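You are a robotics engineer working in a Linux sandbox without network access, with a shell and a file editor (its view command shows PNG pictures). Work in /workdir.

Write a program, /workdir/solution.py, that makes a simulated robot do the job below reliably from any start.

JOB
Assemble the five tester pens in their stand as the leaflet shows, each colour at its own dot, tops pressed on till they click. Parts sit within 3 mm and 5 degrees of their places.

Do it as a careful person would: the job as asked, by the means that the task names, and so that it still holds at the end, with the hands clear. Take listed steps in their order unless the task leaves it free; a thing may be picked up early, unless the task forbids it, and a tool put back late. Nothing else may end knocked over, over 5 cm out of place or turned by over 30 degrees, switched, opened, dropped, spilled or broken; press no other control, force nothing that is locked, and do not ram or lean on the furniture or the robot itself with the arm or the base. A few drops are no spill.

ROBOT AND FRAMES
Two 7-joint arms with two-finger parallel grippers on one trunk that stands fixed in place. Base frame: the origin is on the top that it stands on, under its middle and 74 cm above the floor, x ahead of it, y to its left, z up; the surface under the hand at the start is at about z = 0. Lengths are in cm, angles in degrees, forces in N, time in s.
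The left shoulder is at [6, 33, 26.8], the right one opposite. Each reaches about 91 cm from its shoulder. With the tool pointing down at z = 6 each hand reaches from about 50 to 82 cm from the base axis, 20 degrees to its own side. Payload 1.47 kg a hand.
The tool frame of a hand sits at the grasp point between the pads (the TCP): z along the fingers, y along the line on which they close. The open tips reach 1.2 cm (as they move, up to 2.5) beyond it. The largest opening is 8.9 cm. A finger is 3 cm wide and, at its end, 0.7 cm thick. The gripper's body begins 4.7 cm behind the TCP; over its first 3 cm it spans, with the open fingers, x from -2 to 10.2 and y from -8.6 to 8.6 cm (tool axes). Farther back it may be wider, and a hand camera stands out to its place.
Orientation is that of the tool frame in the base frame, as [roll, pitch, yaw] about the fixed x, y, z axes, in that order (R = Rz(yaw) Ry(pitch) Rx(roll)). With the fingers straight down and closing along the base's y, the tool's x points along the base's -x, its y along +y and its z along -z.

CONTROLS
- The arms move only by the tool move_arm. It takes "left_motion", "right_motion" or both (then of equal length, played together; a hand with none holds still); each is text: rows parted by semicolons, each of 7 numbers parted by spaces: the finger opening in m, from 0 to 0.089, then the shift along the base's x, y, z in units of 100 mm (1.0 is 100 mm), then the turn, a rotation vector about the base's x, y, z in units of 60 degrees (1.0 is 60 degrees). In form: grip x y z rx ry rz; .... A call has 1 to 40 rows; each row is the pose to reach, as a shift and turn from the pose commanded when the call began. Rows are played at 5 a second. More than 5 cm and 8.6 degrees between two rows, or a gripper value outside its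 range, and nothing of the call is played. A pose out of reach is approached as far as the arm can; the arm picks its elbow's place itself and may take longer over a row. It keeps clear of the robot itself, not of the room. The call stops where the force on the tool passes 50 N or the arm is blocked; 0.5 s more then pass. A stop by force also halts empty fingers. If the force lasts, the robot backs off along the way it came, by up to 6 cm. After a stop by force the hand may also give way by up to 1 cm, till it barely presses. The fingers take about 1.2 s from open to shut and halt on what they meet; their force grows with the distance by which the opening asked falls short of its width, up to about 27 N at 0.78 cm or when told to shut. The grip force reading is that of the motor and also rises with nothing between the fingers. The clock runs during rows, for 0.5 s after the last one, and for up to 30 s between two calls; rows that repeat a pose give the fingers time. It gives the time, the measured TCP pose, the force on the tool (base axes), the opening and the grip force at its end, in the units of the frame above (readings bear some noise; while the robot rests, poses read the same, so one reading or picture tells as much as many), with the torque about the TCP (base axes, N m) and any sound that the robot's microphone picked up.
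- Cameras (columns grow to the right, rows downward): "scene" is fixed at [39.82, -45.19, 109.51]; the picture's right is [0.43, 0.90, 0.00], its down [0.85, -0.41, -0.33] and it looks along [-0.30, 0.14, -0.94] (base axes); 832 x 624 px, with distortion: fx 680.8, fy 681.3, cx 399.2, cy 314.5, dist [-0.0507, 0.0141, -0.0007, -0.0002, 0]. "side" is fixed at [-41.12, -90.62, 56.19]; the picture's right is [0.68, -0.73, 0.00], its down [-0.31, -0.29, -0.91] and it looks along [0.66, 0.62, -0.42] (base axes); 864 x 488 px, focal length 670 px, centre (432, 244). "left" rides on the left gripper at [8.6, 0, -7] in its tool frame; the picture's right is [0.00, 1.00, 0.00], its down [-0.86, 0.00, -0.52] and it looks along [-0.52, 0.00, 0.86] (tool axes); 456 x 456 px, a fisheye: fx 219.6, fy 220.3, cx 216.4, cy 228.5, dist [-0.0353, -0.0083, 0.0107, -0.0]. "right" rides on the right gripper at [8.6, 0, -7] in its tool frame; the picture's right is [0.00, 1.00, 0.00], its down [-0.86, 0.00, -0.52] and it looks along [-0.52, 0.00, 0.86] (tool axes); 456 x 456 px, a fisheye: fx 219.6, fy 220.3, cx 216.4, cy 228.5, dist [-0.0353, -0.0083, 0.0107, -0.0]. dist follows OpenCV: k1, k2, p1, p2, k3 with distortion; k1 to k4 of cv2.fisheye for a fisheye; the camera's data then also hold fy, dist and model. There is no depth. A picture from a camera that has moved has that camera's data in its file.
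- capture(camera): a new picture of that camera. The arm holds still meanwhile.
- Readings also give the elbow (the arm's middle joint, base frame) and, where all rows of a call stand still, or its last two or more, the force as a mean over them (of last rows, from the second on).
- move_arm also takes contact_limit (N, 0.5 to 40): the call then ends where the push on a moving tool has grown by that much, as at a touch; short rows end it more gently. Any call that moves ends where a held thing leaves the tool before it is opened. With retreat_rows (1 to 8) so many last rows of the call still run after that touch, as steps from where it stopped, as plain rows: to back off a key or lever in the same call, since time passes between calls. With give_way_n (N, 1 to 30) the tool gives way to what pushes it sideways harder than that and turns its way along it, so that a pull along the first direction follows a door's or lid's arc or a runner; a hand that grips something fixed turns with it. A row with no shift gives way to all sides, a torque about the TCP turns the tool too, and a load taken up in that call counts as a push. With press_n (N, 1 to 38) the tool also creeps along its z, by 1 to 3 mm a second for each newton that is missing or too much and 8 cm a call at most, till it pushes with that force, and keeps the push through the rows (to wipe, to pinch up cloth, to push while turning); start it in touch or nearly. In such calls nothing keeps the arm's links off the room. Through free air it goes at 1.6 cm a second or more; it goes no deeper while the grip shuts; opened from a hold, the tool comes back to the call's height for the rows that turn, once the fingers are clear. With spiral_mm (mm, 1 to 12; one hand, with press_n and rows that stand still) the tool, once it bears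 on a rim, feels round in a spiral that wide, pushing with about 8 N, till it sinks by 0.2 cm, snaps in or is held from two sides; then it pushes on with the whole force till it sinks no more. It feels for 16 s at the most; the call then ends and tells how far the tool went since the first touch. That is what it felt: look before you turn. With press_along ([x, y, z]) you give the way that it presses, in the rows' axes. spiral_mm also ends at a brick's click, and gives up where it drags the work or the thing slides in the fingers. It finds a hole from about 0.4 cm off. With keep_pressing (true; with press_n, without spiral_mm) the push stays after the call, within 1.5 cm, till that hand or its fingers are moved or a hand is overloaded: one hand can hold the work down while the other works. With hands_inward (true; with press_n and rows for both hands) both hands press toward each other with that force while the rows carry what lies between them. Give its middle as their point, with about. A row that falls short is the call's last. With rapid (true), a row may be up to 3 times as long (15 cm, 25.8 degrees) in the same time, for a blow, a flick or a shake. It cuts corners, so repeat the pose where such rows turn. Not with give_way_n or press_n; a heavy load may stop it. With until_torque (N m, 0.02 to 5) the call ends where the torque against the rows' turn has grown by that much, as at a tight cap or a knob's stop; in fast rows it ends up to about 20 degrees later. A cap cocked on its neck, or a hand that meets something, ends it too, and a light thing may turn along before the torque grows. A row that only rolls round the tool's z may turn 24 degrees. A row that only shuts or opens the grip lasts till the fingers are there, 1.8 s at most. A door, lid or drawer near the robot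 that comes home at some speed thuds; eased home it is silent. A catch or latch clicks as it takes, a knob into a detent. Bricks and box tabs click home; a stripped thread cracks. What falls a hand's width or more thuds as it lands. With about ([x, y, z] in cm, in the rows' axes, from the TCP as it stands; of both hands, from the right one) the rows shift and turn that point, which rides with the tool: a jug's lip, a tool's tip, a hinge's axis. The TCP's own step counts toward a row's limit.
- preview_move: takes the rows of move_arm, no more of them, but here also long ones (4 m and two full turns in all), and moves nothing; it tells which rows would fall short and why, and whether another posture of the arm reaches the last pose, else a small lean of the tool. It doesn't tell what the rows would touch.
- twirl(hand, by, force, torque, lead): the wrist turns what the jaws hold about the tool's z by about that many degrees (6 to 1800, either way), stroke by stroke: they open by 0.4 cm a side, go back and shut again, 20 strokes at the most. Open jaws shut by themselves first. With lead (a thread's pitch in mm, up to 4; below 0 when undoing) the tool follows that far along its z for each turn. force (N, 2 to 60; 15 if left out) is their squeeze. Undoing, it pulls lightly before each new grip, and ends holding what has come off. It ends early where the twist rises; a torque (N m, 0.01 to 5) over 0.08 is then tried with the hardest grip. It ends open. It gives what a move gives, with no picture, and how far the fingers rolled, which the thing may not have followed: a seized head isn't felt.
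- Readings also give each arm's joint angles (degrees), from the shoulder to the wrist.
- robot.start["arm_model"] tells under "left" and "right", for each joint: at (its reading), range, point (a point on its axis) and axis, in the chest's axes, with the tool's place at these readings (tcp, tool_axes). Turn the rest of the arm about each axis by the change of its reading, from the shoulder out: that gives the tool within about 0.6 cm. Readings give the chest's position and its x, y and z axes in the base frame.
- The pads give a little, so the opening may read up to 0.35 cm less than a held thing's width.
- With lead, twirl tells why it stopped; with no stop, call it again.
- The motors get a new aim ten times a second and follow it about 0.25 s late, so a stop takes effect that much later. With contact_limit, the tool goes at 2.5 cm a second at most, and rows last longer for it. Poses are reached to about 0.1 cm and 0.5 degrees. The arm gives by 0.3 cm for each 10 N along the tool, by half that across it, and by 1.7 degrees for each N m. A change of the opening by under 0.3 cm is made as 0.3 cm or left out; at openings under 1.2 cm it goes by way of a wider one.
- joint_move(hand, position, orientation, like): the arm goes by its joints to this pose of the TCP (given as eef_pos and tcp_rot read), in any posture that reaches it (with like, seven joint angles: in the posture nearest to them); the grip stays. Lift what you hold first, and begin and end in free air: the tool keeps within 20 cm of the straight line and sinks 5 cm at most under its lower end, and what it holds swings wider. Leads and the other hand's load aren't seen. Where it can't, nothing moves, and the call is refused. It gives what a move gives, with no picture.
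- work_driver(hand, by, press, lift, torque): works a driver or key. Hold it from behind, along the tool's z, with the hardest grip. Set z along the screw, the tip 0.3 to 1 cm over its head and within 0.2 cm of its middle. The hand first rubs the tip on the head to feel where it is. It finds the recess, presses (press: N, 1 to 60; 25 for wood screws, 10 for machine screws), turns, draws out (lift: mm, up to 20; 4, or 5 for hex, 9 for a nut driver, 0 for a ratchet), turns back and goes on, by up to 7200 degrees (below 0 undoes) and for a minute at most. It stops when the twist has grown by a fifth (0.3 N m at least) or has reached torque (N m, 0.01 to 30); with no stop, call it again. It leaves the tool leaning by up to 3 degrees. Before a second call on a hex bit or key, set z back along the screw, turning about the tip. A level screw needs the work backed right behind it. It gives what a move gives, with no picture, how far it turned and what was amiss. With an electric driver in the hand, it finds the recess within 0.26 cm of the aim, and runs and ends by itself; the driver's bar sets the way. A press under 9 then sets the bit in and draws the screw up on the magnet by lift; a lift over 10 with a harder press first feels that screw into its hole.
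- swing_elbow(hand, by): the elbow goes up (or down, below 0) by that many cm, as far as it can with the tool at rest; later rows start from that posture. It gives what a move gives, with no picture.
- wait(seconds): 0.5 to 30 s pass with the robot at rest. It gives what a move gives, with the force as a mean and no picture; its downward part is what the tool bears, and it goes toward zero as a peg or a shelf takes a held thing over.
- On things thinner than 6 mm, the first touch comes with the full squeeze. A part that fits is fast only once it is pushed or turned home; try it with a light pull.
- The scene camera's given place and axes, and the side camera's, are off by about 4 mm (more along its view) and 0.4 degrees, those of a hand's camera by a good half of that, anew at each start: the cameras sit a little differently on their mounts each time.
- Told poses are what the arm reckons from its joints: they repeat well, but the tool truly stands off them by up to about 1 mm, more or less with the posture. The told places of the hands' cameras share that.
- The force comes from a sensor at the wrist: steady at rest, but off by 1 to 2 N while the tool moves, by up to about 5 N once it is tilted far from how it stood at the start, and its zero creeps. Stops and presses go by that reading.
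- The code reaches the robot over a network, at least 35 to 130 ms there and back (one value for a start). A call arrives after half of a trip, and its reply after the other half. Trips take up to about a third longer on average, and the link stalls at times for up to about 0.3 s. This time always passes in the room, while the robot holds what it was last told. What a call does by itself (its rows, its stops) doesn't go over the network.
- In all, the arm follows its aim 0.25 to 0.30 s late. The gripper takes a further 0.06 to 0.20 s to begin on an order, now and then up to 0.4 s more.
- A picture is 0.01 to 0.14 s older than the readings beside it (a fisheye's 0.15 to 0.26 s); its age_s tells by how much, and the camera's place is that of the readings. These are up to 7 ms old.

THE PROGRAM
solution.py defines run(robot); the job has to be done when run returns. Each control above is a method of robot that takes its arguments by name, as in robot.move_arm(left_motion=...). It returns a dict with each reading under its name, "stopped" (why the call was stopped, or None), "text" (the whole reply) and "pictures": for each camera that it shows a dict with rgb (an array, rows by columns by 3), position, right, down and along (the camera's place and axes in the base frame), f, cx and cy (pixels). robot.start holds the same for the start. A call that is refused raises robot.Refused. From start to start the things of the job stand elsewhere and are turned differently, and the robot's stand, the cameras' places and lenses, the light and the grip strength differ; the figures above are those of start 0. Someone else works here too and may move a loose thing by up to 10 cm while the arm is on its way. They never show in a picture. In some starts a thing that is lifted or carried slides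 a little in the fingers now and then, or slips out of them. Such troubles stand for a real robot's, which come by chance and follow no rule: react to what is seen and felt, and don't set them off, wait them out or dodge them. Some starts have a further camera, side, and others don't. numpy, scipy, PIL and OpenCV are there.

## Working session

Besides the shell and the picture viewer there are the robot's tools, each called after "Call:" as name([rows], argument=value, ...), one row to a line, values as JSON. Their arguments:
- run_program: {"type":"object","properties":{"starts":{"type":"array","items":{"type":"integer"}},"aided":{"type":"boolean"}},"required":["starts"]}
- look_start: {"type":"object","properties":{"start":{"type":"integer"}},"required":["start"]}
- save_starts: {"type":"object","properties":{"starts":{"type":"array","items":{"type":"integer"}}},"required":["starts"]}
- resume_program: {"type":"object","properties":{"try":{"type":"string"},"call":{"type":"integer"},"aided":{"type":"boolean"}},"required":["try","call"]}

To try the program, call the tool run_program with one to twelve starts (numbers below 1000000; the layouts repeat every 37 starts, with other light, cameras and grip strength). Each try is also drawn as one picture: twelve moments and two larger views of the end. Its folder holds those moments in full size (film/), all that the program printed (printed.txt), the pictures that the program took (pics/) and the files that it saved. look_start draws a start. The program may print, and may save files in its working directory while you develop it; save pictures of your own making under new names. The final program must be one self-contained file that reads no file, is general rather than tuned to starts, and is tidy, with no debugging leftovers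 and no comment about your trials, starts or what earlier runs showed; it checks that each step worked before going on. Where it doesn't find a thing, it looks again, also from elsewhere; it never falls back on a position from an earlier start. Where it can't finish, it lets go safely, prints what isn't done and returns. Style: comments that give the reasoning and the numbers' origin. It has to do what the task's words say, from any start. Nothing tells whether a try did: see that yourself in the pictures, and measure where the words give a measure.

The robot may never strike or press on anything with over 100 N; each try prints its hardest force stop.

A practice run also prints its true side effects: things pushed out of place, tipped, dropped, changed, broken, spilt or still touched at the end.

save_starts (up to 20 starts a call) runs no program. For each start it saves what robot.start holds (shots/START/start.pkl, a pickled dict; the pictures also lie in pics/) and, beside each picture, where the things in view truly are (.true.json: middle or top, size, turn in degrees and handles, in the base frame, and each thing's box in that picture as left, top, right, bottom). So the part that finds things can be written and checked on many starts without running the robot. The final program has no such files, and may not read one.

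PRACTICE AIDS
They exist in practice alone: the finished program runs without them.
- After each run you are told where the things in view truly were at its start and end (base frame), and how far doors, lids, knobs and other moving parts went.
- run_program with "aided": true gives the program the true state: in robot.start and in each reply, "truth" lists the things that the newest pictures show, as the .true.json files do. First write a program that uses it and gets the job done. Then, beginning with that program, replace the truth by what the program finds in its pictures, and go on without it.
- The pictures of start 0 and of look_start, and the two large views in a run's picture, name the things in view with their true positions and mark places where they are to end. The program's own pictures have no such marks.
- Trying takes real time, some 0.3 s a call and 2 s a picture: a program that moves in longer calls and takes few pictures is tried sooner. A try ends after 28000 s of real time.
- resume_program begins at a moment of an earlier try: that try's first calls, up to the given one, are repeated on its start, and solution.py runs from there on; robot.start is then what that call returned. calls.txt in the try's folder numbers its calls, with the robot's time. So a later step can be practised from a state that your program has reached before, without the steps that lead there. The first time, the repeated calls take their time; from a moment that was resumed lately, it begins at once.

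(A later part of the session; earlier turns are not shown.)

```bash
cd /workdir && cat src/60_seeing.py
```

```text
# ---------------------------------------------------------------- pictures

# What each refill takes from the red, green and blue behind it.
INKS = ((0.86, 0.9, 1), (1, 0.86, 0.26), (0.39, 0.9, 1), (1, 0.62, 0.97), (0.12, 0.54, 1))


def gripper_outline(position, R, opening):
    """Boxes that cover what the gripper hides from its own camera."""
    tip, boxes = finger_reach(opening), [((-1, 0, -9.2), (6.6, 12, 10))]
    for side in (-1, 1):
        boxes += [((0, side * (opening / 2 + 0.7), tip - 2.2), (3.2, 1.5, 4.6)),
                  ((0, side * (opening / 2 + 2.2), tip - 6.0), (3.4, 4.6, 4.6))]
    return [Box(position + R @ centre, R, size) for centre, size in boxes]


class View:
    """A hand camera's picture. `mount` corrects the told camera by a shift and a turn in its own axes,
    and `white` is the colour that the stand has in this camera."""

    def __init__(self, picture, gripper, mount, white):
        self.picture, self.gripper, self.white = picture, gripper, white
        told = np.column_stack([picture[name] for name in ('right', 'down', 'along')])
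        self.place = picture['position'] + told @ mount[:3]
        self.axes = told @ Rotation.from_rotvec(mount[3:], degrees=True).as_matrix()

    def retuned(self, mount, white):
        return View(self.picture, self.gripper, mount, white)

    def rgb(self):
        """With the colour cast taken out, and scaled so that the usual brightness is 1."""
        rgb = self.picture['rgb'] / self.white
        return (rgb / np.median(rgb[40:280, 100:340, 1])).astype(np.float32)

    def evidence(self):
        """For each colour a picture from 0 to 1. In log(red / green) and log(blue / green) the parts lie at: red
        (1.0, 0), orange (0.6, -0.6), green (-0.5, -0.5), blue (-0.3, 0.5); wood is at (0.26, -0.34) at most."""
        rgb = self.rgb
        red, blue = (np.log((rgb[..., k] + 0.05) / (rgb[..., 1] + 0.05)) for k in (0, 2))
        seen = {'red': ramp(np.minimum(red, red + blue), 0.25, 0.6),
                'green': ramp(np.minimum(-red, -blue), 0.1, 0.32),
                'blue': ramp(np.minimum(blue - red, 2 * blue), 0.2, 0.6)}
        seen['orange'] = ramp(np.minimum(red, -blue), 0.32, 0.46) * ramp(rgb[..., 0], 0.4, 0.6) * (1 - seen['red'])
        plain = 1 - np.max(list(seen.values()), 0)
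        around = self.background(31)
        seen['black'] = plain * ramp(rgb.max(2) / np.clip(around.max(2), 0.8, 1.1), 0.72, 0.45)
        seen['white'] = plain * ramp(rgb.min(2) / around.min(2), 1.1, 1.35)
        seen['wood'] = (red - blue) / 0.4
        # Each of the five colours, and a hole, is dark in at least one channel.
        seen['spot'] = ramp(rgb.min(2) / cv2.dilate(cv2.blur(rgb.min(2), (3, 3)), np.ones((17, 17))), 0.85, 0.45)
        return seen

    def inks(self):
        """The same for refills, which are so thin that what lies behind shows through: they are told by how much
        of that they take away in each channel."""
        taken = 1 - self.rgb / self.background(19)
        fits = np.exp((unit(taken) @ unit(INKS).T - 1) / 0.01) + 1e-30
        shares = fits / fits.sum(2, keepdims=True) * ramp(taken.max(2, keepdims=True), 0.15, 0.45)
        return dict(zip(COLOURS, np.moveaxis(shares, 2, 0).astype(np.float32).copy()))

    def background(self, size):
        return cv2.medianBlur(np.clip(self.rgb * 100, 1, 255).astype(np.uint8), size) / np.float32(100)

    def showing(self, colour, kind=None):
        return (self.inks if kind == 'refill' else self.evidence)[colour]

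    def project(self, points):
        lens, ray = self.picture, (points - self.place) @ self.axes
        across = np.hypot(ray[..., 0], ray[..., 1]) + 1e-9
        angle = np.arctan2(across, ray[..., 2])
        bent = angle * np.polyval([*lens['dist'][::-1], 1], angle ** 2)
        # The told centre counts from the corner of the first pixel, arrays from its middle.
        return ray[..., :2] * (bent / across)[..., None] * [lens['f'], lens['fy']] + [lens['cx'], lens['cy']] - 0.5

    def rays(self, pixels):
        lens = self.picture
        flat = (pixels + 0.5 - [lens['cx'], lens['cy']]) / [lens['f'], lens['fy']]
        angle = bent = np.linalg.norm(flat, axis=-1, keepdims=True)
        for _ in range(4):
            angle = bent / np.polyval([*lens['dist'][::-1], 1], angle ** 2)
        return np.concatenate([unit(flat) * np.sin(angle), np.cos(angle)], -1) @ self.axes.T

    def sample(self, image, points):
        pixels = self.project(points).astype(np.float32)
        flat = pixels.reshape(-1, pixels.shape[-2], 2)
        return cv2.remap(image, flat, None, cv2.INTER_LINEAR).reshape(pixels.shape[:-1] + image.shape[2:])

    def sees(self, points, solids=()):
        """The lens is good out to 54 degrees from its axis."""
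        rays = unit(points - self.place)
        visible = rays @ self.axes[:, 2] > np.cos(np.radians(54))
        for solid in [*self.gripper, *solids]:
            toward = solid.centre - self.place
            near = visible & (np.maximum(rays @ toward, 0) ** 2 > toward @ toward - solid.bound ** 2)
            if near.any():
                visible[near] = ~solid.hides(points[near], self.place)
        return visible


def chart(views, colour, points, solids=(), unseen=0.0, kind=None):
    """The evidence for a colour at these points, from all views that see them; near ones count most."""
    total, weights = np.full(points.shape[:-1], unseen * 1e-12), np.full(points.shape[:-1], 1e-12)
    for view in views:
        weight = view.sees(points, solids) / np.sum((points - view.place) ** 2, -1) ** 2
        total += weight * view.sample(view.showing(colour, kind), points)
        weights += weight
    return total / weights


def matches(image, points, pitch, size, pattern, yaws, count=1):
    """The best places (score, point, yaw) of a pattern in a chart whose rows run along y. The pattern gives for
    points of its own frame where the chart should be high and where low; a perfect match scores 1."""
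    high, low = pattern(Place([0, 0, 0], 0).grid(size / 2, size / 2, pitch))
    kernel, scores = (high / high.sum() - low / low.sum()).astype(np.float32), []
    for yaw in yaws:
        turned = cv2.warpAffine(kernel, cv2.getRotationMatrix2D([len(kernel) // 2] * 2, float(yaw), 1), kernel.shape)
        scores.append(cv2.filter2D(image.astype(np.float32), -1, turned))
    best, turns, found = np.max(scores, 0), np.argmax(scores, 0), []
    for _ in range(count):
        at = np.unravel_index(best.argmax(), best.shape)
        found.append((best[at], points[at], yaws[turns[at]]))
        best[np.linalg.norm(points - points[at], axis=-1) < size / 2] = -1
    return found


# ---------------------------------------------------------------- finding the stand and the board

def stand_pattern(points):
    apart = np.linalg.norm(points[..., None, :] - DISCS, axis=-1).min(-1)
    return apart < DISC_RADIUS, (apart > DISC_RADIUS + 0.3) & (np.abs(points) < STAND / 2 - 0.3).all(-1)


def find_stand(views, around, reach):
    """The stand's rough place within `reach` of a point at the height of its top, or None."""
    points = Place(around, 0).grid(reach + 12, reach + 12, 0.2)
    image = chart(views, 'spot', points, unseen=0.4)
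    score, point, yaw = matches(image, points, 0.2, 24, stand_pattern, np.arange(0, 360, 3))[0]
    if score < 0.4:
        return None
    # Turned half round, the pattern nearly fits again; the dots are the row that has colours.
    both = [Place(point, yaw), Place(Place(point, yaw).at(HOLES[2] + DOTS[2]), yaw + 180)]
    return max(both, key=lambda stand: dot_colours(views, stand)[:, 1:].sum())


def dot_colours(views, stand):
    """How much each dot looks like each colour."""
    points = np.array([Place(dot, 0).grid(0.3, 0.3, 0.15) for dot in stand.at(DOTS)])
    return np.column_stack([chart(views, colour, points).mean((1, 2)) for colour in COLOURS])


def disc_pixels(view, stand, solids):
    """The middles of the holes and dots that show plainly near where they should: {number: pixel}."""
    found = {}
    for number, centre in enumerate(stand.at(DISCS)):
        for _ in range(4):
            points = Place(centre, 0).grid(1.3, 1.3, 0.1)
            rgb, apart = view.sample(view.rgb, points), np.linalg.norm(points - centre, axis=-1)
            ground = np.median(rgb[(apart > 1.05) & (apart < 1.3)], 0)
            contrast = ground - np.median(rgb[apart < 0.5], 0) + 1e-6
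            share = ramp((ground - rgb) @ contrast / (contrast @ contrast), 0.25, 0.75) * (apart < 1.15) + 1e-9
            centre = np.tensordot(share, points, 2) / share.sum()
        radius = np.sqrt(share.sum() / np.pi) * 0.1
        if (abs(radius - DISC_RADIUS) < 0.12 and (contrast / ground).max() > 0.4
                and view.sees(points[apart < 1.0], solids).all()):
            found[number] = view.project(centre)
    return found


def disc_errors(views, pixels, stand):
    """In units of 0.2 px, which is how well a disc's middle is found."""
    return np.concatenate([(view.project(stand.at(DISCS[k])) - pixel) / 0.2
                           for view, found in zip(views, pixels) for k, pixel in found.items()])


def calibrate(views, stand):
    """The camera's mount and the stand's place that fit views from several sides, or None.
    The mount is expected within 0.3 cm and 0.3 degrees of what is told."""
    pixels = []
    for view in views:
        rough = find_stand([view], stand.origin, 3)
        pixels.append(disc_pixels(view, rough, ()) if rough and rough.axes[:, 0] @ stand.axes[:, 0] > 0 else {})
    if sum(len(found) >= 7 for found in pixels) < 3:
        return None

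    def errors(x):
        mounted = [view.retuned(x[:6], view.white) for view in views]
        return np.append(disc_errors(mounted, pixels, stand.moved(x[6:])), x[:6] / 0.3)

    fit = least_squares(errors, np.zeros(10), loss='soft_l1', f_scale=2)
    return (fit.x[:6], stand.moved(fit.x[6:])) if np.median(np.abs(fit.fun)) < 2 else None


def stand_white(views, stand):
    points = stand.grid(3, 11, 0.3)
    return np.median(np.vstack([view.sample(view.picture['rgb'], points)[view.sees(points)] for view in views]), 0)


def locate_stand(view, kit, rough, solids):
    """The stand's exact place near a rough one, from one calibrated view. None unless three discs show there,
    two of them dots of the right colours."""
    pixels = rough and disc_pixels(view, rough, solids)
    if not pixels or len(pixels) < 3:
        return None
    fit = least_squares(lambda x: disc_errors([view], [pixels], rough.moved(np.insert(x, 2, 0))), np.zeros(3),
                        loss='soft_l1', f_scale=2)
    stand = rough.moved(np.insert(fit.x, 2, 0))
    colours = dot_colours([view], stand)[range(5), [COLOURS.index(colour) for colour in kit.order]]
    return stand if np.count_nonzero(colours > 0.4) >= 2 and np.median(np.abs(fit.fun)) < 4 else None


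def board_pattern(points):
    outside = Box([0, 0, 0], np.eye(3), BOARD).distance(points)
    wood = clearance([Box([x, y, 0], np.eye(3), size) for (x, y, _), size in WOOD], points[..., None, :], 0)
    return (outside > 0.5) & (outside < 1.5) | (wood < -0.3), (outside < -0.3) & (wood > 1)


def find_board(views, stand):
    """The board's rough place, or None: a grey plate on a wooden table, with wooden pieces on it."""
    points = Place(stand.origin - (STAND[2] - 1) * UP, 0).grid(55, 55, 0.4)
    image = np.clip(chart(views, 'wood', points, unseen=0.5), 0, 1)
    score, point, yaw = matches(image, points, 0.4, 82, board_pattern, np.arange(0, 360, 2))[0]
    return Place(point - UP, yaw) if score > 0.5 else None


def refine_board(views, kit):
    """Moves the board's model onto the edges between wood and grey. Only edges whose side face is turned away
    from the camera are used, as those are true outlines."""
    for reach in (1.2, 0.8, 0.5, 0.5):
        rows, offsets = [], []
        for box in [kit.plate] + kit.wood:
            for k, sign in itertools.product((0, 1), (-1, 1)):
                normal, half = sign * box.axes[:, k], box.half[1 - k] - 0.3
                edge = (box.centre + box.half[2] * UP + box.half[k] * normal
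                        + np.outer(np.linspace(-half, half, int(half) + 4), box.axes[:, 1 - k]))
                across = edge[:, None] + np.outer(np.linspace(-reach, reach, 15), normal) + 0.02 * UP
                for view in views:
                    wood = view.sample(view.evidence['wood'], across)
                    inner, outer = wood[:, :3].mean(1), wood[:, -3:].mean(1)
                    good = ((np.abs(inner - outer) > 0.6) & view.sees(across, kit.solids).all(1)
                            & (unit(view.place - edge) @ normal < 0.05))
                    # Edges count less from afar, where a pixel and the arm's own errors are larger.
                    weight = 20 / np.linalg.norm(edge[good] - view.place, axis=1)
                    inside = ramp(wood[good], outer[good, None], inner[good, None]).mean(1)
                    swing = np.radians(np.cross(edge[good] - kit.board.origin, normal)[:, 2])
                    rows.append(weight[:, None] * np.column_stack([np.tile(normal[:2], (len(swing), 1)), swing]))
                    offsets.append(weight * (inside - 0.5) * 2 * reach * 15 / 14)
        rows, offsets = np.vstack(rows), np.concatenate(offsets)
        fit = least_squares(lambda x: np.append(rows @ x - offsets, 0.2 * x), np.zeros(3), loss='soft_l1', f_scale=0.1)
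        kit.board = kit.board.moved(np.insert(fit.x, 2, 0))
    return np.count_nonzero(np.abs(fit.fun) < 0.15)


# ---------------------------------------------------------------- finding parts

def silhouette(part, eye, rays, start, blur):
    """How far the part, from `start` along it, covers each ray with its colour and with its white end."""
    cos, toward = rays @ part.axis, part.tip - eye
    sin = np.sqrt(np.maximum(1 - cos ** 2, 1e-6))
    aside = np.abs(rays @ np.cross(part.axis, toward)) / sin
    along = (rays @ toward * cos - part.axis @ toward) / sin
    covers = []
    for a, b, radius in SHAPES[part.kind]:
        bulge = np.abs(cos) * np.sqrt(np.maximum(radius ** 2 - aside ** 2, 0))
        inside = np.minimum(radius - aside, bulge + np.minimum(along - max(a, start) * sin, b * sin - along))
        covers.append(ramp(inside, -blur, blur) * (b > start))
    white, coloured = covers.pop(), np.max(covers, 0)
    return (np.where(cos < 0, np.minimum(coloured, 1 - white), coloured),
            np.where(cos < 0, white, np.minimum(white, 1 - coloured)))


class Window:
    """The pixels of a view around a part that nothing hides."""

    def __init__(self, view, part, solids, margin):
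        self.view = view
        along = np.linspace(0, part.length, int(3 * part.length))
        free = along[clearance(solids, part.at(along)[:, None], 0) > 0] if part.upright else along
        self.start = free[0] if len(free) else 0.0
        spine = part.at(along[along >= self.start])
        distance = np.linalg.norm(spine - view.place, axis=1)
        self.pixel = distance.mean() / view.picture['f']
        mask, pixels = np.zeros(view.rgb.shape[:2], np.uint8), view.project(spine).round().astype(int)
        for pixel, far in zip(pixels, distance):
            cv2.circle(mask, pixel.tolist(), int((part.radius + margin) * view.picture['f'] / max(far, 5)) + 1, 1, -1)
        rays = view.rays(np.column_stack([columns, rows]))
        depth = distance[np.argmax(rays @ unit(spine - view.place).T, 1)] - 2 * part.radius
        keep = view.sees(view.place + rays * depth[:, None], solids)
        self.rays, self.shown = rays[keep], keep.sum() / max(len(keep), 1)
        self.colour = view.showing(part.colour, part.kind)[rows, columns][keep]
        self.white = view.evidence['white'][rows, columns][keep]

    def cover(self, part, blur=0.0):
        return silhouette(part, self.view.place, self.rays, self.start, max(blur, self.pixel))


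def windows(views, part, solids, margin):
    """Of the views that show a fair share of the part, the three that show it best."""
    found = [Window(view, part, solids, margin) for view in views if view.sees(part.at([0, part.length / 2])).any()]
    return sorted((w for w in found if w.shown > 0.35), key=lambda w: w.pixel / w.shown)[:3]


def likeness(views, part, solids):
    """How well the pictures bear the part out: the overlap (0 to 1) of its outline with its colour, plus up to
    a quarter for a white end that is white. None where no picture shows the place."""
    sums = np.zeros(4)
    for window in windows(views, part, solids, 0.5):
        coloured, white = window.cover(part)
        sums += [np.minimum(coloured, window.colour).sum(), np.maximum(coloured, window.colour).sum(),
                 white @ window.white, white.sum()]
    return sums[0] / sums[1] + 0.25 * sums[2] / (sums[3] + 1) if sums[1] > 10 else None


def fit_part(views, part, solids, spread, axes=np.eye(3)):
    """Moves the part's outline onto its colour. `spread` is how far it may be off, as three shifts and three turns
    in the given axes (0 where it can't). Neighbouring pixels err together, so each is given little weight."""
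    spread, first = np.asarray(spread, float), part
    free, x = np.diag(spread)[spread > 0], np.zeros(np.count_nonzero(spread))
    for margin, blur in ((0.9, 0.4), (0.5, 0.0)):
        near = windows(views, part, solids, margin)

        def errors(x):
            moved = first.moved(x @ free, first.centre, axes)
            return np.concatenate([x] + [(w.cover(moved, blur)[0] - w.colour) * 0.5 for w in near])

        x = least_squares(errors, x, xtol=1e-3, ftol=1e-3, max_nfev=15).x
        part = first.moved(x @ free, first.centre, axes)
    return part


def settle(views, part, kit, solids):
    """Fits a part that stands in a hole or lies, and gives its score with it. A lying one is tried both ways round."""
    if part.upright:
        fits = [fit_part(views, part, solids, (0.12, 0.12, 0, 0, 0, 0))]
    else:
        fits, coloured = [], (SHAPES[part.kind][0][0] + SHAPES[part.kind][-1][0]) / 2
        for fit in (part, kit.lying(*part.key, part.at(2 * coloured - part.length / 2), bearing(-part.axis))):
            for _ in range(2):
                fit = fit_part(views, fit, solids, (1, 1, 0, 0, 0, 20))
                fit = kit.lying(*part.key, fit.centre, bearing(fit.axis))
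            fits.append(fit)
    return max(((likeness(views, fit, solids) or 0, fit) for fit in fits), key=lambda found: found[0])


def lying_guesses(views, kind, colour, kit):
    """Where the colour forms a bar of the part's size on the board or the table."""
    part = Part(kind, colour, [0, 0, 0], [1, 0, 0])
    begins, ends = SHAPES[kind][0][0], SHAPES[kind][-1][0]
    ahead = np.array([view.place + 0.3 * view.place[2] * view.axes[:, 2] for view in views])
    points = Place((ahead.max(0) + ahead.min(0)) / 2, 0).grid(*np.ptp(ahead, axis=0)[:2] / 2 + 20, 0.15)
    points[..., 2] = kit.floor(points) + part.radius + 0.05
    image = chart(views, colour, points, kit.walls, kind=kind)

    def bar(own):
        outside = np.maximum(np.abs(own[..., 0]) - (ends - begins) / 2, np.abs(own[..., 1]) - part.radius)
        return outside < 0, (outside > 0.15) & (outside < 0.7)

    found = matches(image, points, 0.15, ends + 1.6, bar, np.arange(0, 180, 5 if ends > 5 else 12), 5)
    return [kit.lying(kind, colour, point + heading(yaw) * (part.length - begins - ends) / 2, yaw)
            for score, point, yaw in found if score > 0.2]
```

```bash
cd /workdir && cat src/70_bench.py
```

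```text
# ---------------------------------------------------------------- knowing where things are

# Scores (see likeness) of parts that are there run from 0.55 up; shadows and holes stay below 0.45.
FOUND, SURELY_FOUND = 0.48, 0.7
# Until the kit is found the arms keep high, and within the room that they start in.
UNSEEN_ROOM = [Surroundings(), wall([1, 0, 0], 55), Box([68, 92, 0], np.eye(3), [100, 100, 400]), wall([0, 1, 0], 62)]
# Places along the board over which the right and the left hand look.
BOARD_ENDS = (-17, -27, -38), (21, 31)
PARTS = list(itertools.product(SHAPES, COLOURS))


def pen(colour):
    return [(kind, colour) for kind in SHAPES]


class Bench:
    """The kit and the parts as last seen, and the looking that keeps them up to date. Parts go by (kind, colour).
    `unsure` are those to look at closely before reaching for them, `upright` the pens that were stood straight,
    and `doubtful` says that the whole board needs another look."""

    def __init__(self, robot):
        readings = dict(robot.start)
        self.hands = left, right = [Hand(robot, side, readings) for side in ('left', 'right')]
        left.other, right.other = right, left
        self.kit, self.stand_on_board, self.parts, self.last_seen, self.doubtful = None, None, {}, {}, False
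        self.fitted, self.unsure, self.upright = set(), set(), set()

    def things(self, *but):
        """What stands on the board and the table, without the given parts."""
        return self.kit.walls + [solid for key, part in self.parts.items() if key not in but for solid in part.solids()]

    def obstacles(self, *but):
        return [self.kit.table, self.kit.plate] + self.things(*but) + self.kit.keep_out() if self.kit else UNSEEN_ROOM

    def around(self, part, *but):
        """The obstacles for fingers at this part. What it lies on counts as 0.35 cm lower, as that height is well
        known and the fingertips have to come close to it."""
        floor = 0 if part.upright else part.centre[2] - part.radius + 0.2
        return [Box(solid.centre - 0.35 * UP, solid.axes, 2 * solid.half)
                if isinstance(solid, Box) and solid.centre[2] + solid.half[2] < floor else solid
                for solid in self.obstacles(*but)]

    def lying_near(self, point, reach):
        return [key for key, part in self.parts.items()
                if not part.upright and np.linalg.norm((part.centre - point)[:2]) < reach]

    def go(self, hand, q):
        """One arm works at a time, while the other rests."""
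        if not hand.other.parked:
            hand.other.travel(Hand.REST, self.obstacles())
        hand.travel(q, self.obstacles())

    def look_at(self, points, distance, direction=-UP, hands=None, unlike=()):
        """A view of the points along about that direction, if possible with the hand that is at work and with the
        tool turned unlike the given orientations. They show clear of the fingers, above the picture's middle."""
        points, sight = np.atleast_2d(points), tool_axes([-0.3, 0, 0.95], [1, 0, 0])
        swerves = [np.zeros(3)], [0.35 * heading(a) for a in range(0, 360, 90)]
        for hand, swerve in itertools.product(hands or sorted(self.hands, key=lambda hand: hand.parked), swerves):
            directions = np.repeat(unit(unit(direction) + swerve), 24, 0)
            R = np.array([tool_axes(d, heading(15 * k) + 1e-3 * UP) @ sight.T for k, d in enumerate(directions)])
            eyes = points.mean(0) - distance * directions
            q, cost = hand.postures((eyes - R @ CAMERA_PLACE)[:, None], R, hand.shape() + [0, 0, 0, 1.5],
                                    self.obstacles(), 8)
            hidden = np.array([sum(solid.hides(points, eye).sum() for solid in self.kit.walls) if self.kit else 0
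                               for eye in eyes])
            novelty = np.array([min([90] + [angle_between(r, u) for u in unlike]) for r in R])
            cost = cost + np.linalg.norm(q - hand.q, axis=-1) / 150 + (hidden - novelty / 30)[:, None]
            if np.isfinite(cost.min()):
                self.go(hand, q[np.unravel_index(cost.argmin(), cost.shape)])
                return [hand.look()]
        return []

    def look_along(self, places):
        return [view for y in places for view in self.look_at(self.kit.board.at(np.array([-0.5, y, 0])), 24)]

    def find_kit(self, hand):
        views = []
        for x, y in ((28, -14), (28, 4), (20, -26), (20, 14), (36, -6)):
            views += self.look_at(np.array([x, y, 0]), 44, hands=[hand])
            stand = len(views) > 1 and find_stand(views, [28, -5, BOARD[2] + STAND[2]], 28)
            if stand:
                hand.white = stand_white(views, stand)
                board = find_board([view.retuned(hand.mount, hand.white) for view in views], stand)
                if board:
                    self.kit = Kit(board, stand, None)
                    return
        raise Trouble('the stand and its board are not to be seen')

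    def tune(self, hand):
        """Calibrates the hand's camera on the stand, from above and from both ends with the tool turned each time."""
        views, turns = [], []
        for direction in ([0, 0, -1], [0, 0.6, -1], [0, -0.6, -1], [0, 0, -1], [0.4, 0.3, -1], [-0.4, -0.3, -1]):
            views += self.look_at(self.kit.stand.origin + 0.1 * UP, 20, direction, [hand], turns)
            turns.append(hand.R)
            found = len(views) >= 4 and calibrate(views, self.kit.stand)
            if found:
                hand.mount, self.kit.stand = found
                hand.white = stand_white(views, self.kit.stand)
                return [view.retuned(hand.mount, hand.white) for view in views]
        raise Trouble('the %s camera could not be calibrated' % hand.side)

    def survey(self):
        for hand in self.hands:
            if hand.position[2] < 33:
                hand.shift((33 - hand.position[2]) * UP)
        self.find_kit(self.hands[1])
        # The tall refills have to be avoided before it is known which is which.
        self.parts = {('refill', colour): self.kit.slots('refill', colour)[k] for k, colour in enumerate(COLOURS)}
        above, views, heights = [], [], []
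        for hand, end in zip(self.hands[::-1], BOARD_ENDS):
            above += self.tune(hand)
            heights.append(self.kit.stand.origin[2])
            views += self.look_along(end)
        self.kit.board.origin[2] = np.mean(heights) - STAND[2]
        self.kit.order = [COLOURS[k] for k in dot_colours(above, self.kit.stand).argmax(1)]
        if len(set(self.kit.order)) < 5 or refine_board(views + above, self.kit) < 200:
            raise Trouble('the kit does not look as the leaflet shows it')
        self.parts, self.stand_on_board = {}, self.kit.stand
        self.update(views, PARTS)

    def review(self):
        """Looks over the whole board again. It slides at a push of some 5 N, and takes the stand along."""
        self.find_stand_again()
        views = self.look_along(BOARD_ENDS[1][::-1] + (0,) + BOARD_ENDS[0])
        board, before = self.kit.board, self.stand_on_board
        swing = self.kit.stand.yaw - before.yaw
        origin = self.kit.stand.origin + turn(UP, swing) @ (board.origin - before.origin)
        kits = [Kit(guess, self.kit.stand, self.kit.order) for guess in (board, Place(origin, board.yaw + swing))]
        self.kit = max(kits, key=lambda kit: refine_board(views, kit))
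        self.update(views, [key for key in PARTS if key not in self.fitted])
        self.stand_on_board, self.doubtful = self.kit.stand, False

    def update(self, views, keys):
        """Looks for these parts where they were, then in their slots, then anywhere in view. The best matches
        claim their places first. A part is forgotten when its place shows without it."""
        solids, found = self.things(*keys), []

        def fits(guesses):
            return [settle(views, part, self.kit, solids) for part in guesses
                    if (likeness(views, part, solids) or 0) > 0.15]

        for key in keys:
            before = self.parts.get(key)
            if not views or before and likeness(views, before, solids) is None:
                continue
            if before:
                self.last_seen[key] = self.parts.pop(key).centre
            own = fits([before] if before else [])
            for guess in (lambda: self.kit.slots(*key), lambda: lying_guesses(views, *key, self.kit)):
                if not any(score > (FOUND if part.upright else SURELY_FOUND) for score, part in own):
                    own += fits(guess())
            found += own
        for score, part in sorted(found, key=lambda match: -match[0]):
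            taken = [solid for other in self.parts.values() for solid in other.solids()]
            spine = part.at(np.linspace(0.2, 0.8, 7) * part.length)
            if score > FOUND and part.key not in self.parts and clearance(taken, spine, 0) > 0:
                self.parts[part.key] = part
                if part.kind == 'top' and not part.upright:
                    self.unsure.add(part.key)

    def search(self, key):
        """Looks where the part was last and then all along the board, from above and from both sides."""
        board = self.kit.board
        near = self.last_seen.get(key, board.at(np.array(KEPT[key[0]][0])))
        spots = sorted((board.at(np.array([0, y, 0])) for y in range(-42, 43, 14)),
                       key=lambda spot: np.linalg.norm(spot - near))
        for lean, spot in itertools.product((0, 0.5, -0.4), [near * [1, 1, 0]] + spots):
            self.update(self.look_at(spot + 6 * lean * board.axes[:, 0], 26, lean * board.axes[:, 0] - UP), [key])
            if key in self.parts:
                return
        raise Trouble('the %s %s is not to be seen' % key[::-1])

    def inspect(self, key):
        """Makes sure of a part's place. Which way round a top lies shows reliably only from about 18 cm."""
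        for _ in range(3):
            if key not in self.parts:
                self.search(key)
            part = self.parts[key]
            spine = part.at(np.array([0.1, 0.5, 0.9]) * part.length)
            distance, direction = (24, 0.4 * self.kit.board.axes[:, 1] - UP) if part.upright else (18, -UP)
            self.update(self.look_at(spine, distance, direction), [key])
            if key in self.parts and np.linalg.norm(self.parts[key].centre - part.centre) < 3:
                self.unsure.discard(key)
                return
        raise Trouble('the %s does not show plainly' % part.name)

    def glance(self, hand, part):
        """The part's exact place as seen from just above it, where the arm's own errors cancel out; None if the
        picture says that it is gone. A thin or standing part scores low from so near."""
        views, solids = [hand.look()], self.things(part.key)
        seen = fit_part(views, part, solids, (0.12, 0.12, 0, 0, 0, 0) if part.upright else (0.2, 0.2, 0, 0, 0, 3))
        score = likeness(views, seen, solids)
        if score is None:
            return part
        there = score > (0.18 if part.upright or part.kind == 'refill' else 0.42)
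        return seen if there and np.linalg.norm(seen.centre - part.centre) < 0.6 else None

    def rise_of(self, key, views):
        """How far above its seat a fitted part shows, or None where it doesn't show there."""
        seat, solids = self.kit.fitted(*key), self.things(*pen(key[1]))
        scores = {rise: likeness(views, seat.placed(seat.tip + rise * UP, UP), solids) or 0 for rise in (0, 0.6, 1.2, 2)}
        rise = max(scores, key=scores.get)
        return rise if scores[rise] > 0.4 else None

    def stand_in(self, view):
        solids = self.things()[1:] + [solid for hand in self.hands if hand.held for solid in hand.load.solids()]
        return locate_stand(view, self.kit, self.kit.stand, solids)

    def unmoved(self, stand):
        """Places found by one arm differ by up to 0.25 cm from posture to posture."""
        return stand and np.linalg.norm(stand.at(HOLES) - self.kit.stand.at(HOLES), axis=1).max() < 0.35

    def find_stand_again(self, hands=None):
        """Leaves the stand's place as it is if a view bears it out, else takes the mean of three."""
        before, found = self.kit.stand, []
        for direction in ([0.3, 0, -1], [0.3, 0.5, -1], [0.3, -0.5, -1], [0, 0, -1], [0, 0.5, -1], [0, -0.5, -1]):
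            for view in self.look_at(before.origin + 0.1 * UP, 26, before.axes @ direction, hands):
                stand = self.stand_in(view) or locate_stand(view, self.kit, find_stand([view], before.origin, 12), ())
                if self.unmoved(stand):
                    return
                found += [stand] if stand else []
            if len(found) == 3:
                break
        if not found:
            raise Trouble('the stand is not to be seen')
        self.kit.stand = Place(np.mean([stand.origin for stand in found], 0),
                               bearing(sum(stand.axes[:, 0] for stand in found)))
        self.parts.update({key: self.kit.fitted(*key) for key in self.fitted})
        self.doubtful, self.upright = True, set()
```

```bash
cd /workdir && cat src/80_handling.py
```

```text
# ---------------------------------------------------------------- reaching, taking and moving parts

HOVER = 8.0
# How far each part's tip is taken past its rim: a barrel until its shoulder meets the hole's edge, a refill until
# the fingers are 0.5 cm over the barrel, a top by the length of its spigot.
DEPTH = {'barrel': 1.8, 'refill': 8.6, 'top': 0.8}


class Option(collections.namedtuple('Option', 'cost hand hold q')):
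    """A hand's posture above a hold."""

    @property
    def effort(self):
        """The cost with the way there, and with the other arm's way to its rest."""
        return self.cost + np.linalg.norm(self.q - self.hand.q) / 150 + 1.5 * (not self.hand.other.parked)


def easiest(options):
    return min(options, key=lambda option: option.effort, default=None)


class Handling(Bench):
    """`aimed` are the holds gone to in the present step, and `shunned` those of steps that failed."""

    def __init__(self, robot):
        super().__init__(robot)
        self.aimed, self.shunned, self.taken = [], [], None
        self.setbacks, self.board_slid = collections.Counter(), 0

    def options(self, hands, holds, rise, solids, way=None):
        """The postures from which a hand can come down by `rise` to one of the holds, and go on along the way."""
        found, shifts = [], [rise * UP, np.zeros(3)] + ([] if way is None else [way])
        for hand in hands if holds else ():
            q, cost = hand.postures(np.array([hold.position + shifts for hold in holds]),
                                    np.array([hold.R for hold in holds]), PALM_BALLS, solids, 8)
            cost += [[hold.cost + 1.5 * sum(map(hold.resembles, self.shunned))] for hold in holds]
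            found += [Option(cost[i, j], hand, holds[i], q[i, j]) for i, j in zip(*np.nonzero(np.isfinite(cost)))]
        return found

    def visit(self, option, what):
        """Brings the option's hand above its hold."""
        if option is None:
            raise Trouble('no hand gets to the ' + what)
        _, hand, hold, q = option
        self.aimed.append(hold)
        if not hand.held:
            hand.set_opening(hold.opening)
        self.go(hand, q)
        self.check_grip(hand)
        return hand, hold

    def fittings(self, hand, held, width):
        """The options for bringing the held part to full depth in its place."""
        kind, colour = held.key
        solids = self.obstacles(held.key, *self.fitted.intersection(pen(colour)))
        holds = standing_holds(held, self.kit.hole(colour) + (RIM[kind] - DEPTH[kind]) * UP, width)
        return self.options([hand], clear_holds(holds, solids), DEPTH[kind] + 5, solids)

    def plan(self, part, holds, to_fit, bound=np.inf):
        """The best option for taking the part at an effort below the bound, or None. With `to_fit`, the hand must be
        able to go on to the stand."""
        solids, best = self.around(part, part.key), None
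        hands = sorted(self.hands, key=lambda hand: hand.parked)
        for hand, group in itertools.product(hands, by_style(clear_holds(holds, solids))):
            bound = best.effort if best else bound
            if Option(group[0].cost, hand, None, hand.q).effort > bound:
                continue
            starts = [start for start in self.options([hand], group[:24], HOVER, solids) if start.effort < bound]
            if starts and to_fit:
                ends = self.fittings(hand, group[0].held, group[0].width)
                q = np.array([start.q for start in starts])
                onward = np.min([np.full(len(q), np.inf)]
                                + [end.cost + np.linalg.norm(q - end.q, axis=1) / 150 for end in ends], 0)
                starts = [start._replace(cost=start.cost + more) for start, more in zip(starts, onward)]
            best = easiest(start for start in starts if start.effort < bound) or best
        return best

    def lower(self, hand, hold):
        """Comes down to the hold, the last 2 cm slowly and ready to stop at a touch."""
        hand.reach(hold.position + 2 * UP, hold.R, contact_limit=6)
        hand.aim(np.zeros(3), hold.position + 2 * UP)
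        hand.shift(hold.position - hand.position, step=0.4, contact_limit=4)
        if hand.position[2] > hold.position[2] + 0.25:
            raise Trouble('the fingers met something on their way down')

    def take(self, option, loosely=False):
        """Takes and lifts the option's part. It is looked at once more first, as it may have been moved meanwhile;
        after two setbacks it has been inspected from elsewhere, and that counts for more."""
        hand, hold = self.visit(option, option.hold.part.name)
        part = self.glance(hand, hold.part) or self.setbacks[hold.part.key] >= 2 and hold.part
        if not part:
            raise Trouble('the %s is not where it was' % hold.part.name)
        self.taken = hold = hold.following(part)
        self.unsure.update(set(self.lying_near(part.centre, 5)) if part.kind == 'top' else ())
        self.lower(hand, hold)
        held = part.in_tool(hand.position, hand.R)
        # The full squeeze comes at 0.78 cm under the part's width.
        hand.set_opening(0 if loosely else max(hold.width - 0.9, 0))
        least, most = (0.3, part.length + 0.4) if loosely else (hold.width - 0.35, hold.width + 0.3)
        if not least < hand.width < most:
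            width = hand.width
            hand.set_opening(hold.opening)
            raise Trouble('the fingers closed to %.1f cm on the %s' % (width, part.name))
        # The pads have centred the part and, unless it is held from end to end, turned it square to themselves.
        axis = held.axis if hand.width > 2 else unit(held.axis * [1, 0, 1])
        hand.held = held.placed(held.centre * [1, 0, 1] - axis * held.length / 2, axis)
        hand.grip, hand.heard = (0.55 if loosely else hand.width), ''
        del self.parts[part.key]
        hand.shift(HOVER * UP)
        self.check_grip(hand)

    def check_grip(self, hand):
        if hand.held and hand.width < hand.grip - 0.25:
            part, hand.held = hand.load, None
            self.last_seen[part.key] = part.centre
            self.unsure.update(self.lying_near(part.centre, 8))
            raise Trouble('the %s slipped from the fingers' % part.name)

    def let_go(self, hand, part, opening, rise):
        hand.set_opening(opening)
        hand.held, self.parts[part.key] = None, part
        hand.shift(rise * UP)

    def set_down(self, option):
        """Lowers the held part to the option's hold until it touches, and leaves it there."""
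        hand, hold = self.visit(option, 'place for the part that it holds')
        hand.reach(hold.position + 5 * UP, hold.R, contact_limit=6)
        hand.aim(np.zeros(3), hold.position + 5 * UP)
        hand.shift(hold.position - 0.1 * UP - hand.position, step=0.3, contact_limit=2.5)
        self.unsure.add(hold.part.key)
        self.let_go(hand, hold.part, max(hold.opening, hand.width + 0.6), HOVER)

    def put_back(self, hand):
        self.set_down(easiest(self.options([hand], [self.taken], HOVER, self.around(self.taken.part))))

    def lay_down(self, hand):
        """Lays the held part on a free spot, turned so that it can be taken for fitting. It may end a little off,
        so spots away from walls are better."""
        handiest, best = [], None
        for spot in self.kit.spots():
            holds = lying_holds(hand.held, self.taken.R, self.kit, spot, hand.width)
            if holds and not self.lying_near(spot, hand.held.length + 2):
                solids = self.around(holds[0].part)
                narrow = max(0, 5 - clearance(self.kit.walls, (spot + UP)[None], 0))
                options = [option._replace(cost=option.cost + narrow)
                           for option in self.options([hand], clear_holds(holds, solids), HOVER, solids)]
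                handiest += filter(None, (easiest(o for o in options if o.hold is hold) for hold in holds))
        for option in sorted(handiest, key=lambda option: option.effort)[:60]:
            # Taking and fitting a part cost 3 at the least.
            if best and option.effort + 3 > best.effort:
                break
            then = self.plan(option.hold.part, square_holds(option.hold.part), True)
            best = easiest(filter(None, (best, option._replace(cost=option.cost + (then.cost if then else 20)))))
        self.set_down(best)

    def move_out(self, key, bound):
        """Lifts a lying part out of a corner and lays it where it can be taken properly."""
        part = self.parts[key]
        option = not part.upright and self.plan(part, loose_holds(part), False, bound)
        if option:
            self.take(option, loosely=True)
            self.lay_down(option.hand)
        return bool(option)

    def pushes(self, point, way, depth, solids, staying):
        """The options for pushing at a point: clear of all solids at first, and of those `staying` along the way."""
        holds = clear_holds(clear_holds(pad_pushes(point, way, depth), solids), staying, np.outer((0.33, 0.67, 1), way))
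        return self.options(self.hands, [group[0] for group in by_style(holds)], HOVER, solids, way)

    def push(self, option, way, force):
        """Gives how far the hand got."""
        hand, hold = self.visit(option, 'place to push at')
        self.lower(hand, hold)
        hand.shift(way, step=0.3, contact_limit=force)
        gone = (hand.position - hold.position) @ unit(way)
        hand.shift(-0.3 * unit(way))
        hand.shift(HOVER * UP, contact_limit=8)
        return gone

    def sweep(self, key):
        """Pushes parts that lie too close to each other and to the walls toward a place with room for the fingers,
        2.8 cm round one's middle. It goes 6 cm at a time, since they turn and roll on the way."""
        keys, steps, ways = self.lying_near(self.parts[key].centre, 7), np.arange(2, 24, 0.5), {}
        for last, direction in itertools.product(map(self.parts.get, keys), heading(self.kit.board.yaw + np.arange(4) * 90)):
            ahead = [part for part in map(self.parts.get, keys) if (part.centre - last.centre) @ direction > -0.5
                     and abs(np.cross(part.centre - last.centre, direction)[2]) < 2.8]
            middles = np.array([part.centre for part in ahead]) + steps[:, None, None] * direction
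            room = clearance(self.kit.walls + FEET, middles[..., None, :], 0)
            cost = 0.15 * steps + 4 * np.maximum(0, 2.8 - room.max(1)) + 99 * np.cumsum(room.min(1) < 0.4)
            if cost.min() < 6:
                way = direction * (min(steps[cost.argmin()], 6) + GOOD_GAP)
                point = last.centre + direction * ((last.outline() @ direction).min() - GOOD_GAP)
                option = easiest(self.pushes(point, way, last.radius - FLOOR_GAP, self.around(last),
                                             self.around(last, *(part.key for part in ahead))))
                if option:
                    ways[option.effort + 3 * cost.min()] = option, way, ahead
        if not ways:
            return False
        option, way, ahead = ways[min(ways)]
        self.unsure.update(keys)
        gone = self.push(option, way, 4)
        for part in ahead:
            self.parts[part.key] = part.placed(part.tip + unit(way) * max(gone - GOOD_GAP, 0), part.axis)
        if gone < 1.5:
            raise Trouble('the parts jammed')
        return True

    def slide_board(self, key, within):
        """Close to its own feet the robot can hardly bring its hands down. A part on the board within so many cm
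        of one is brought out by pushing the board away at the refills' block. The board may end 5 cm out of place;
        pushed crosswise it also turns, and its end then goes 1.3 times as far as the block."""
        centre, block = self.parts[key].centre, self.kit.wood[1]
        outward = min(((centre - foot.centre) * [1, 1, 0] for foot in FEET), key=np.linalg.norm)
        if self.board_slid > 0.7 or np.linalg.norm(outward) > within or self.kit.plate.distance(centre) > 1:
            return False
        staying = [self.kit.holder] + self.kit.keep_out() + [s for key in self.fitted for s in self.parts[key].solids()]
        for axis, full in sorted(((0, 3.6), (1, 4.5), (1, -4.5)), key=lambda s: -s[1] * outward @ block.axes[:, s[0]])[:2]:
            direction = np.sign(full) * block.axes[:, axis]
            way = direction * (abs(full) * (1 - self.board_slid) + 0.6)
            point = block.centre + (block.half[2] - 0.8) * UP - direction * (block.half[axis] + 0.6)
            option = easiest(self.pushes(point, way, 0.8, self.obstacles(), staying))
            if option:
                self.doubtful = True
                self.board_slid += max(self.push(option, way, 15) - 0.6, 1) / abs(full)
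                return True
        return False
```

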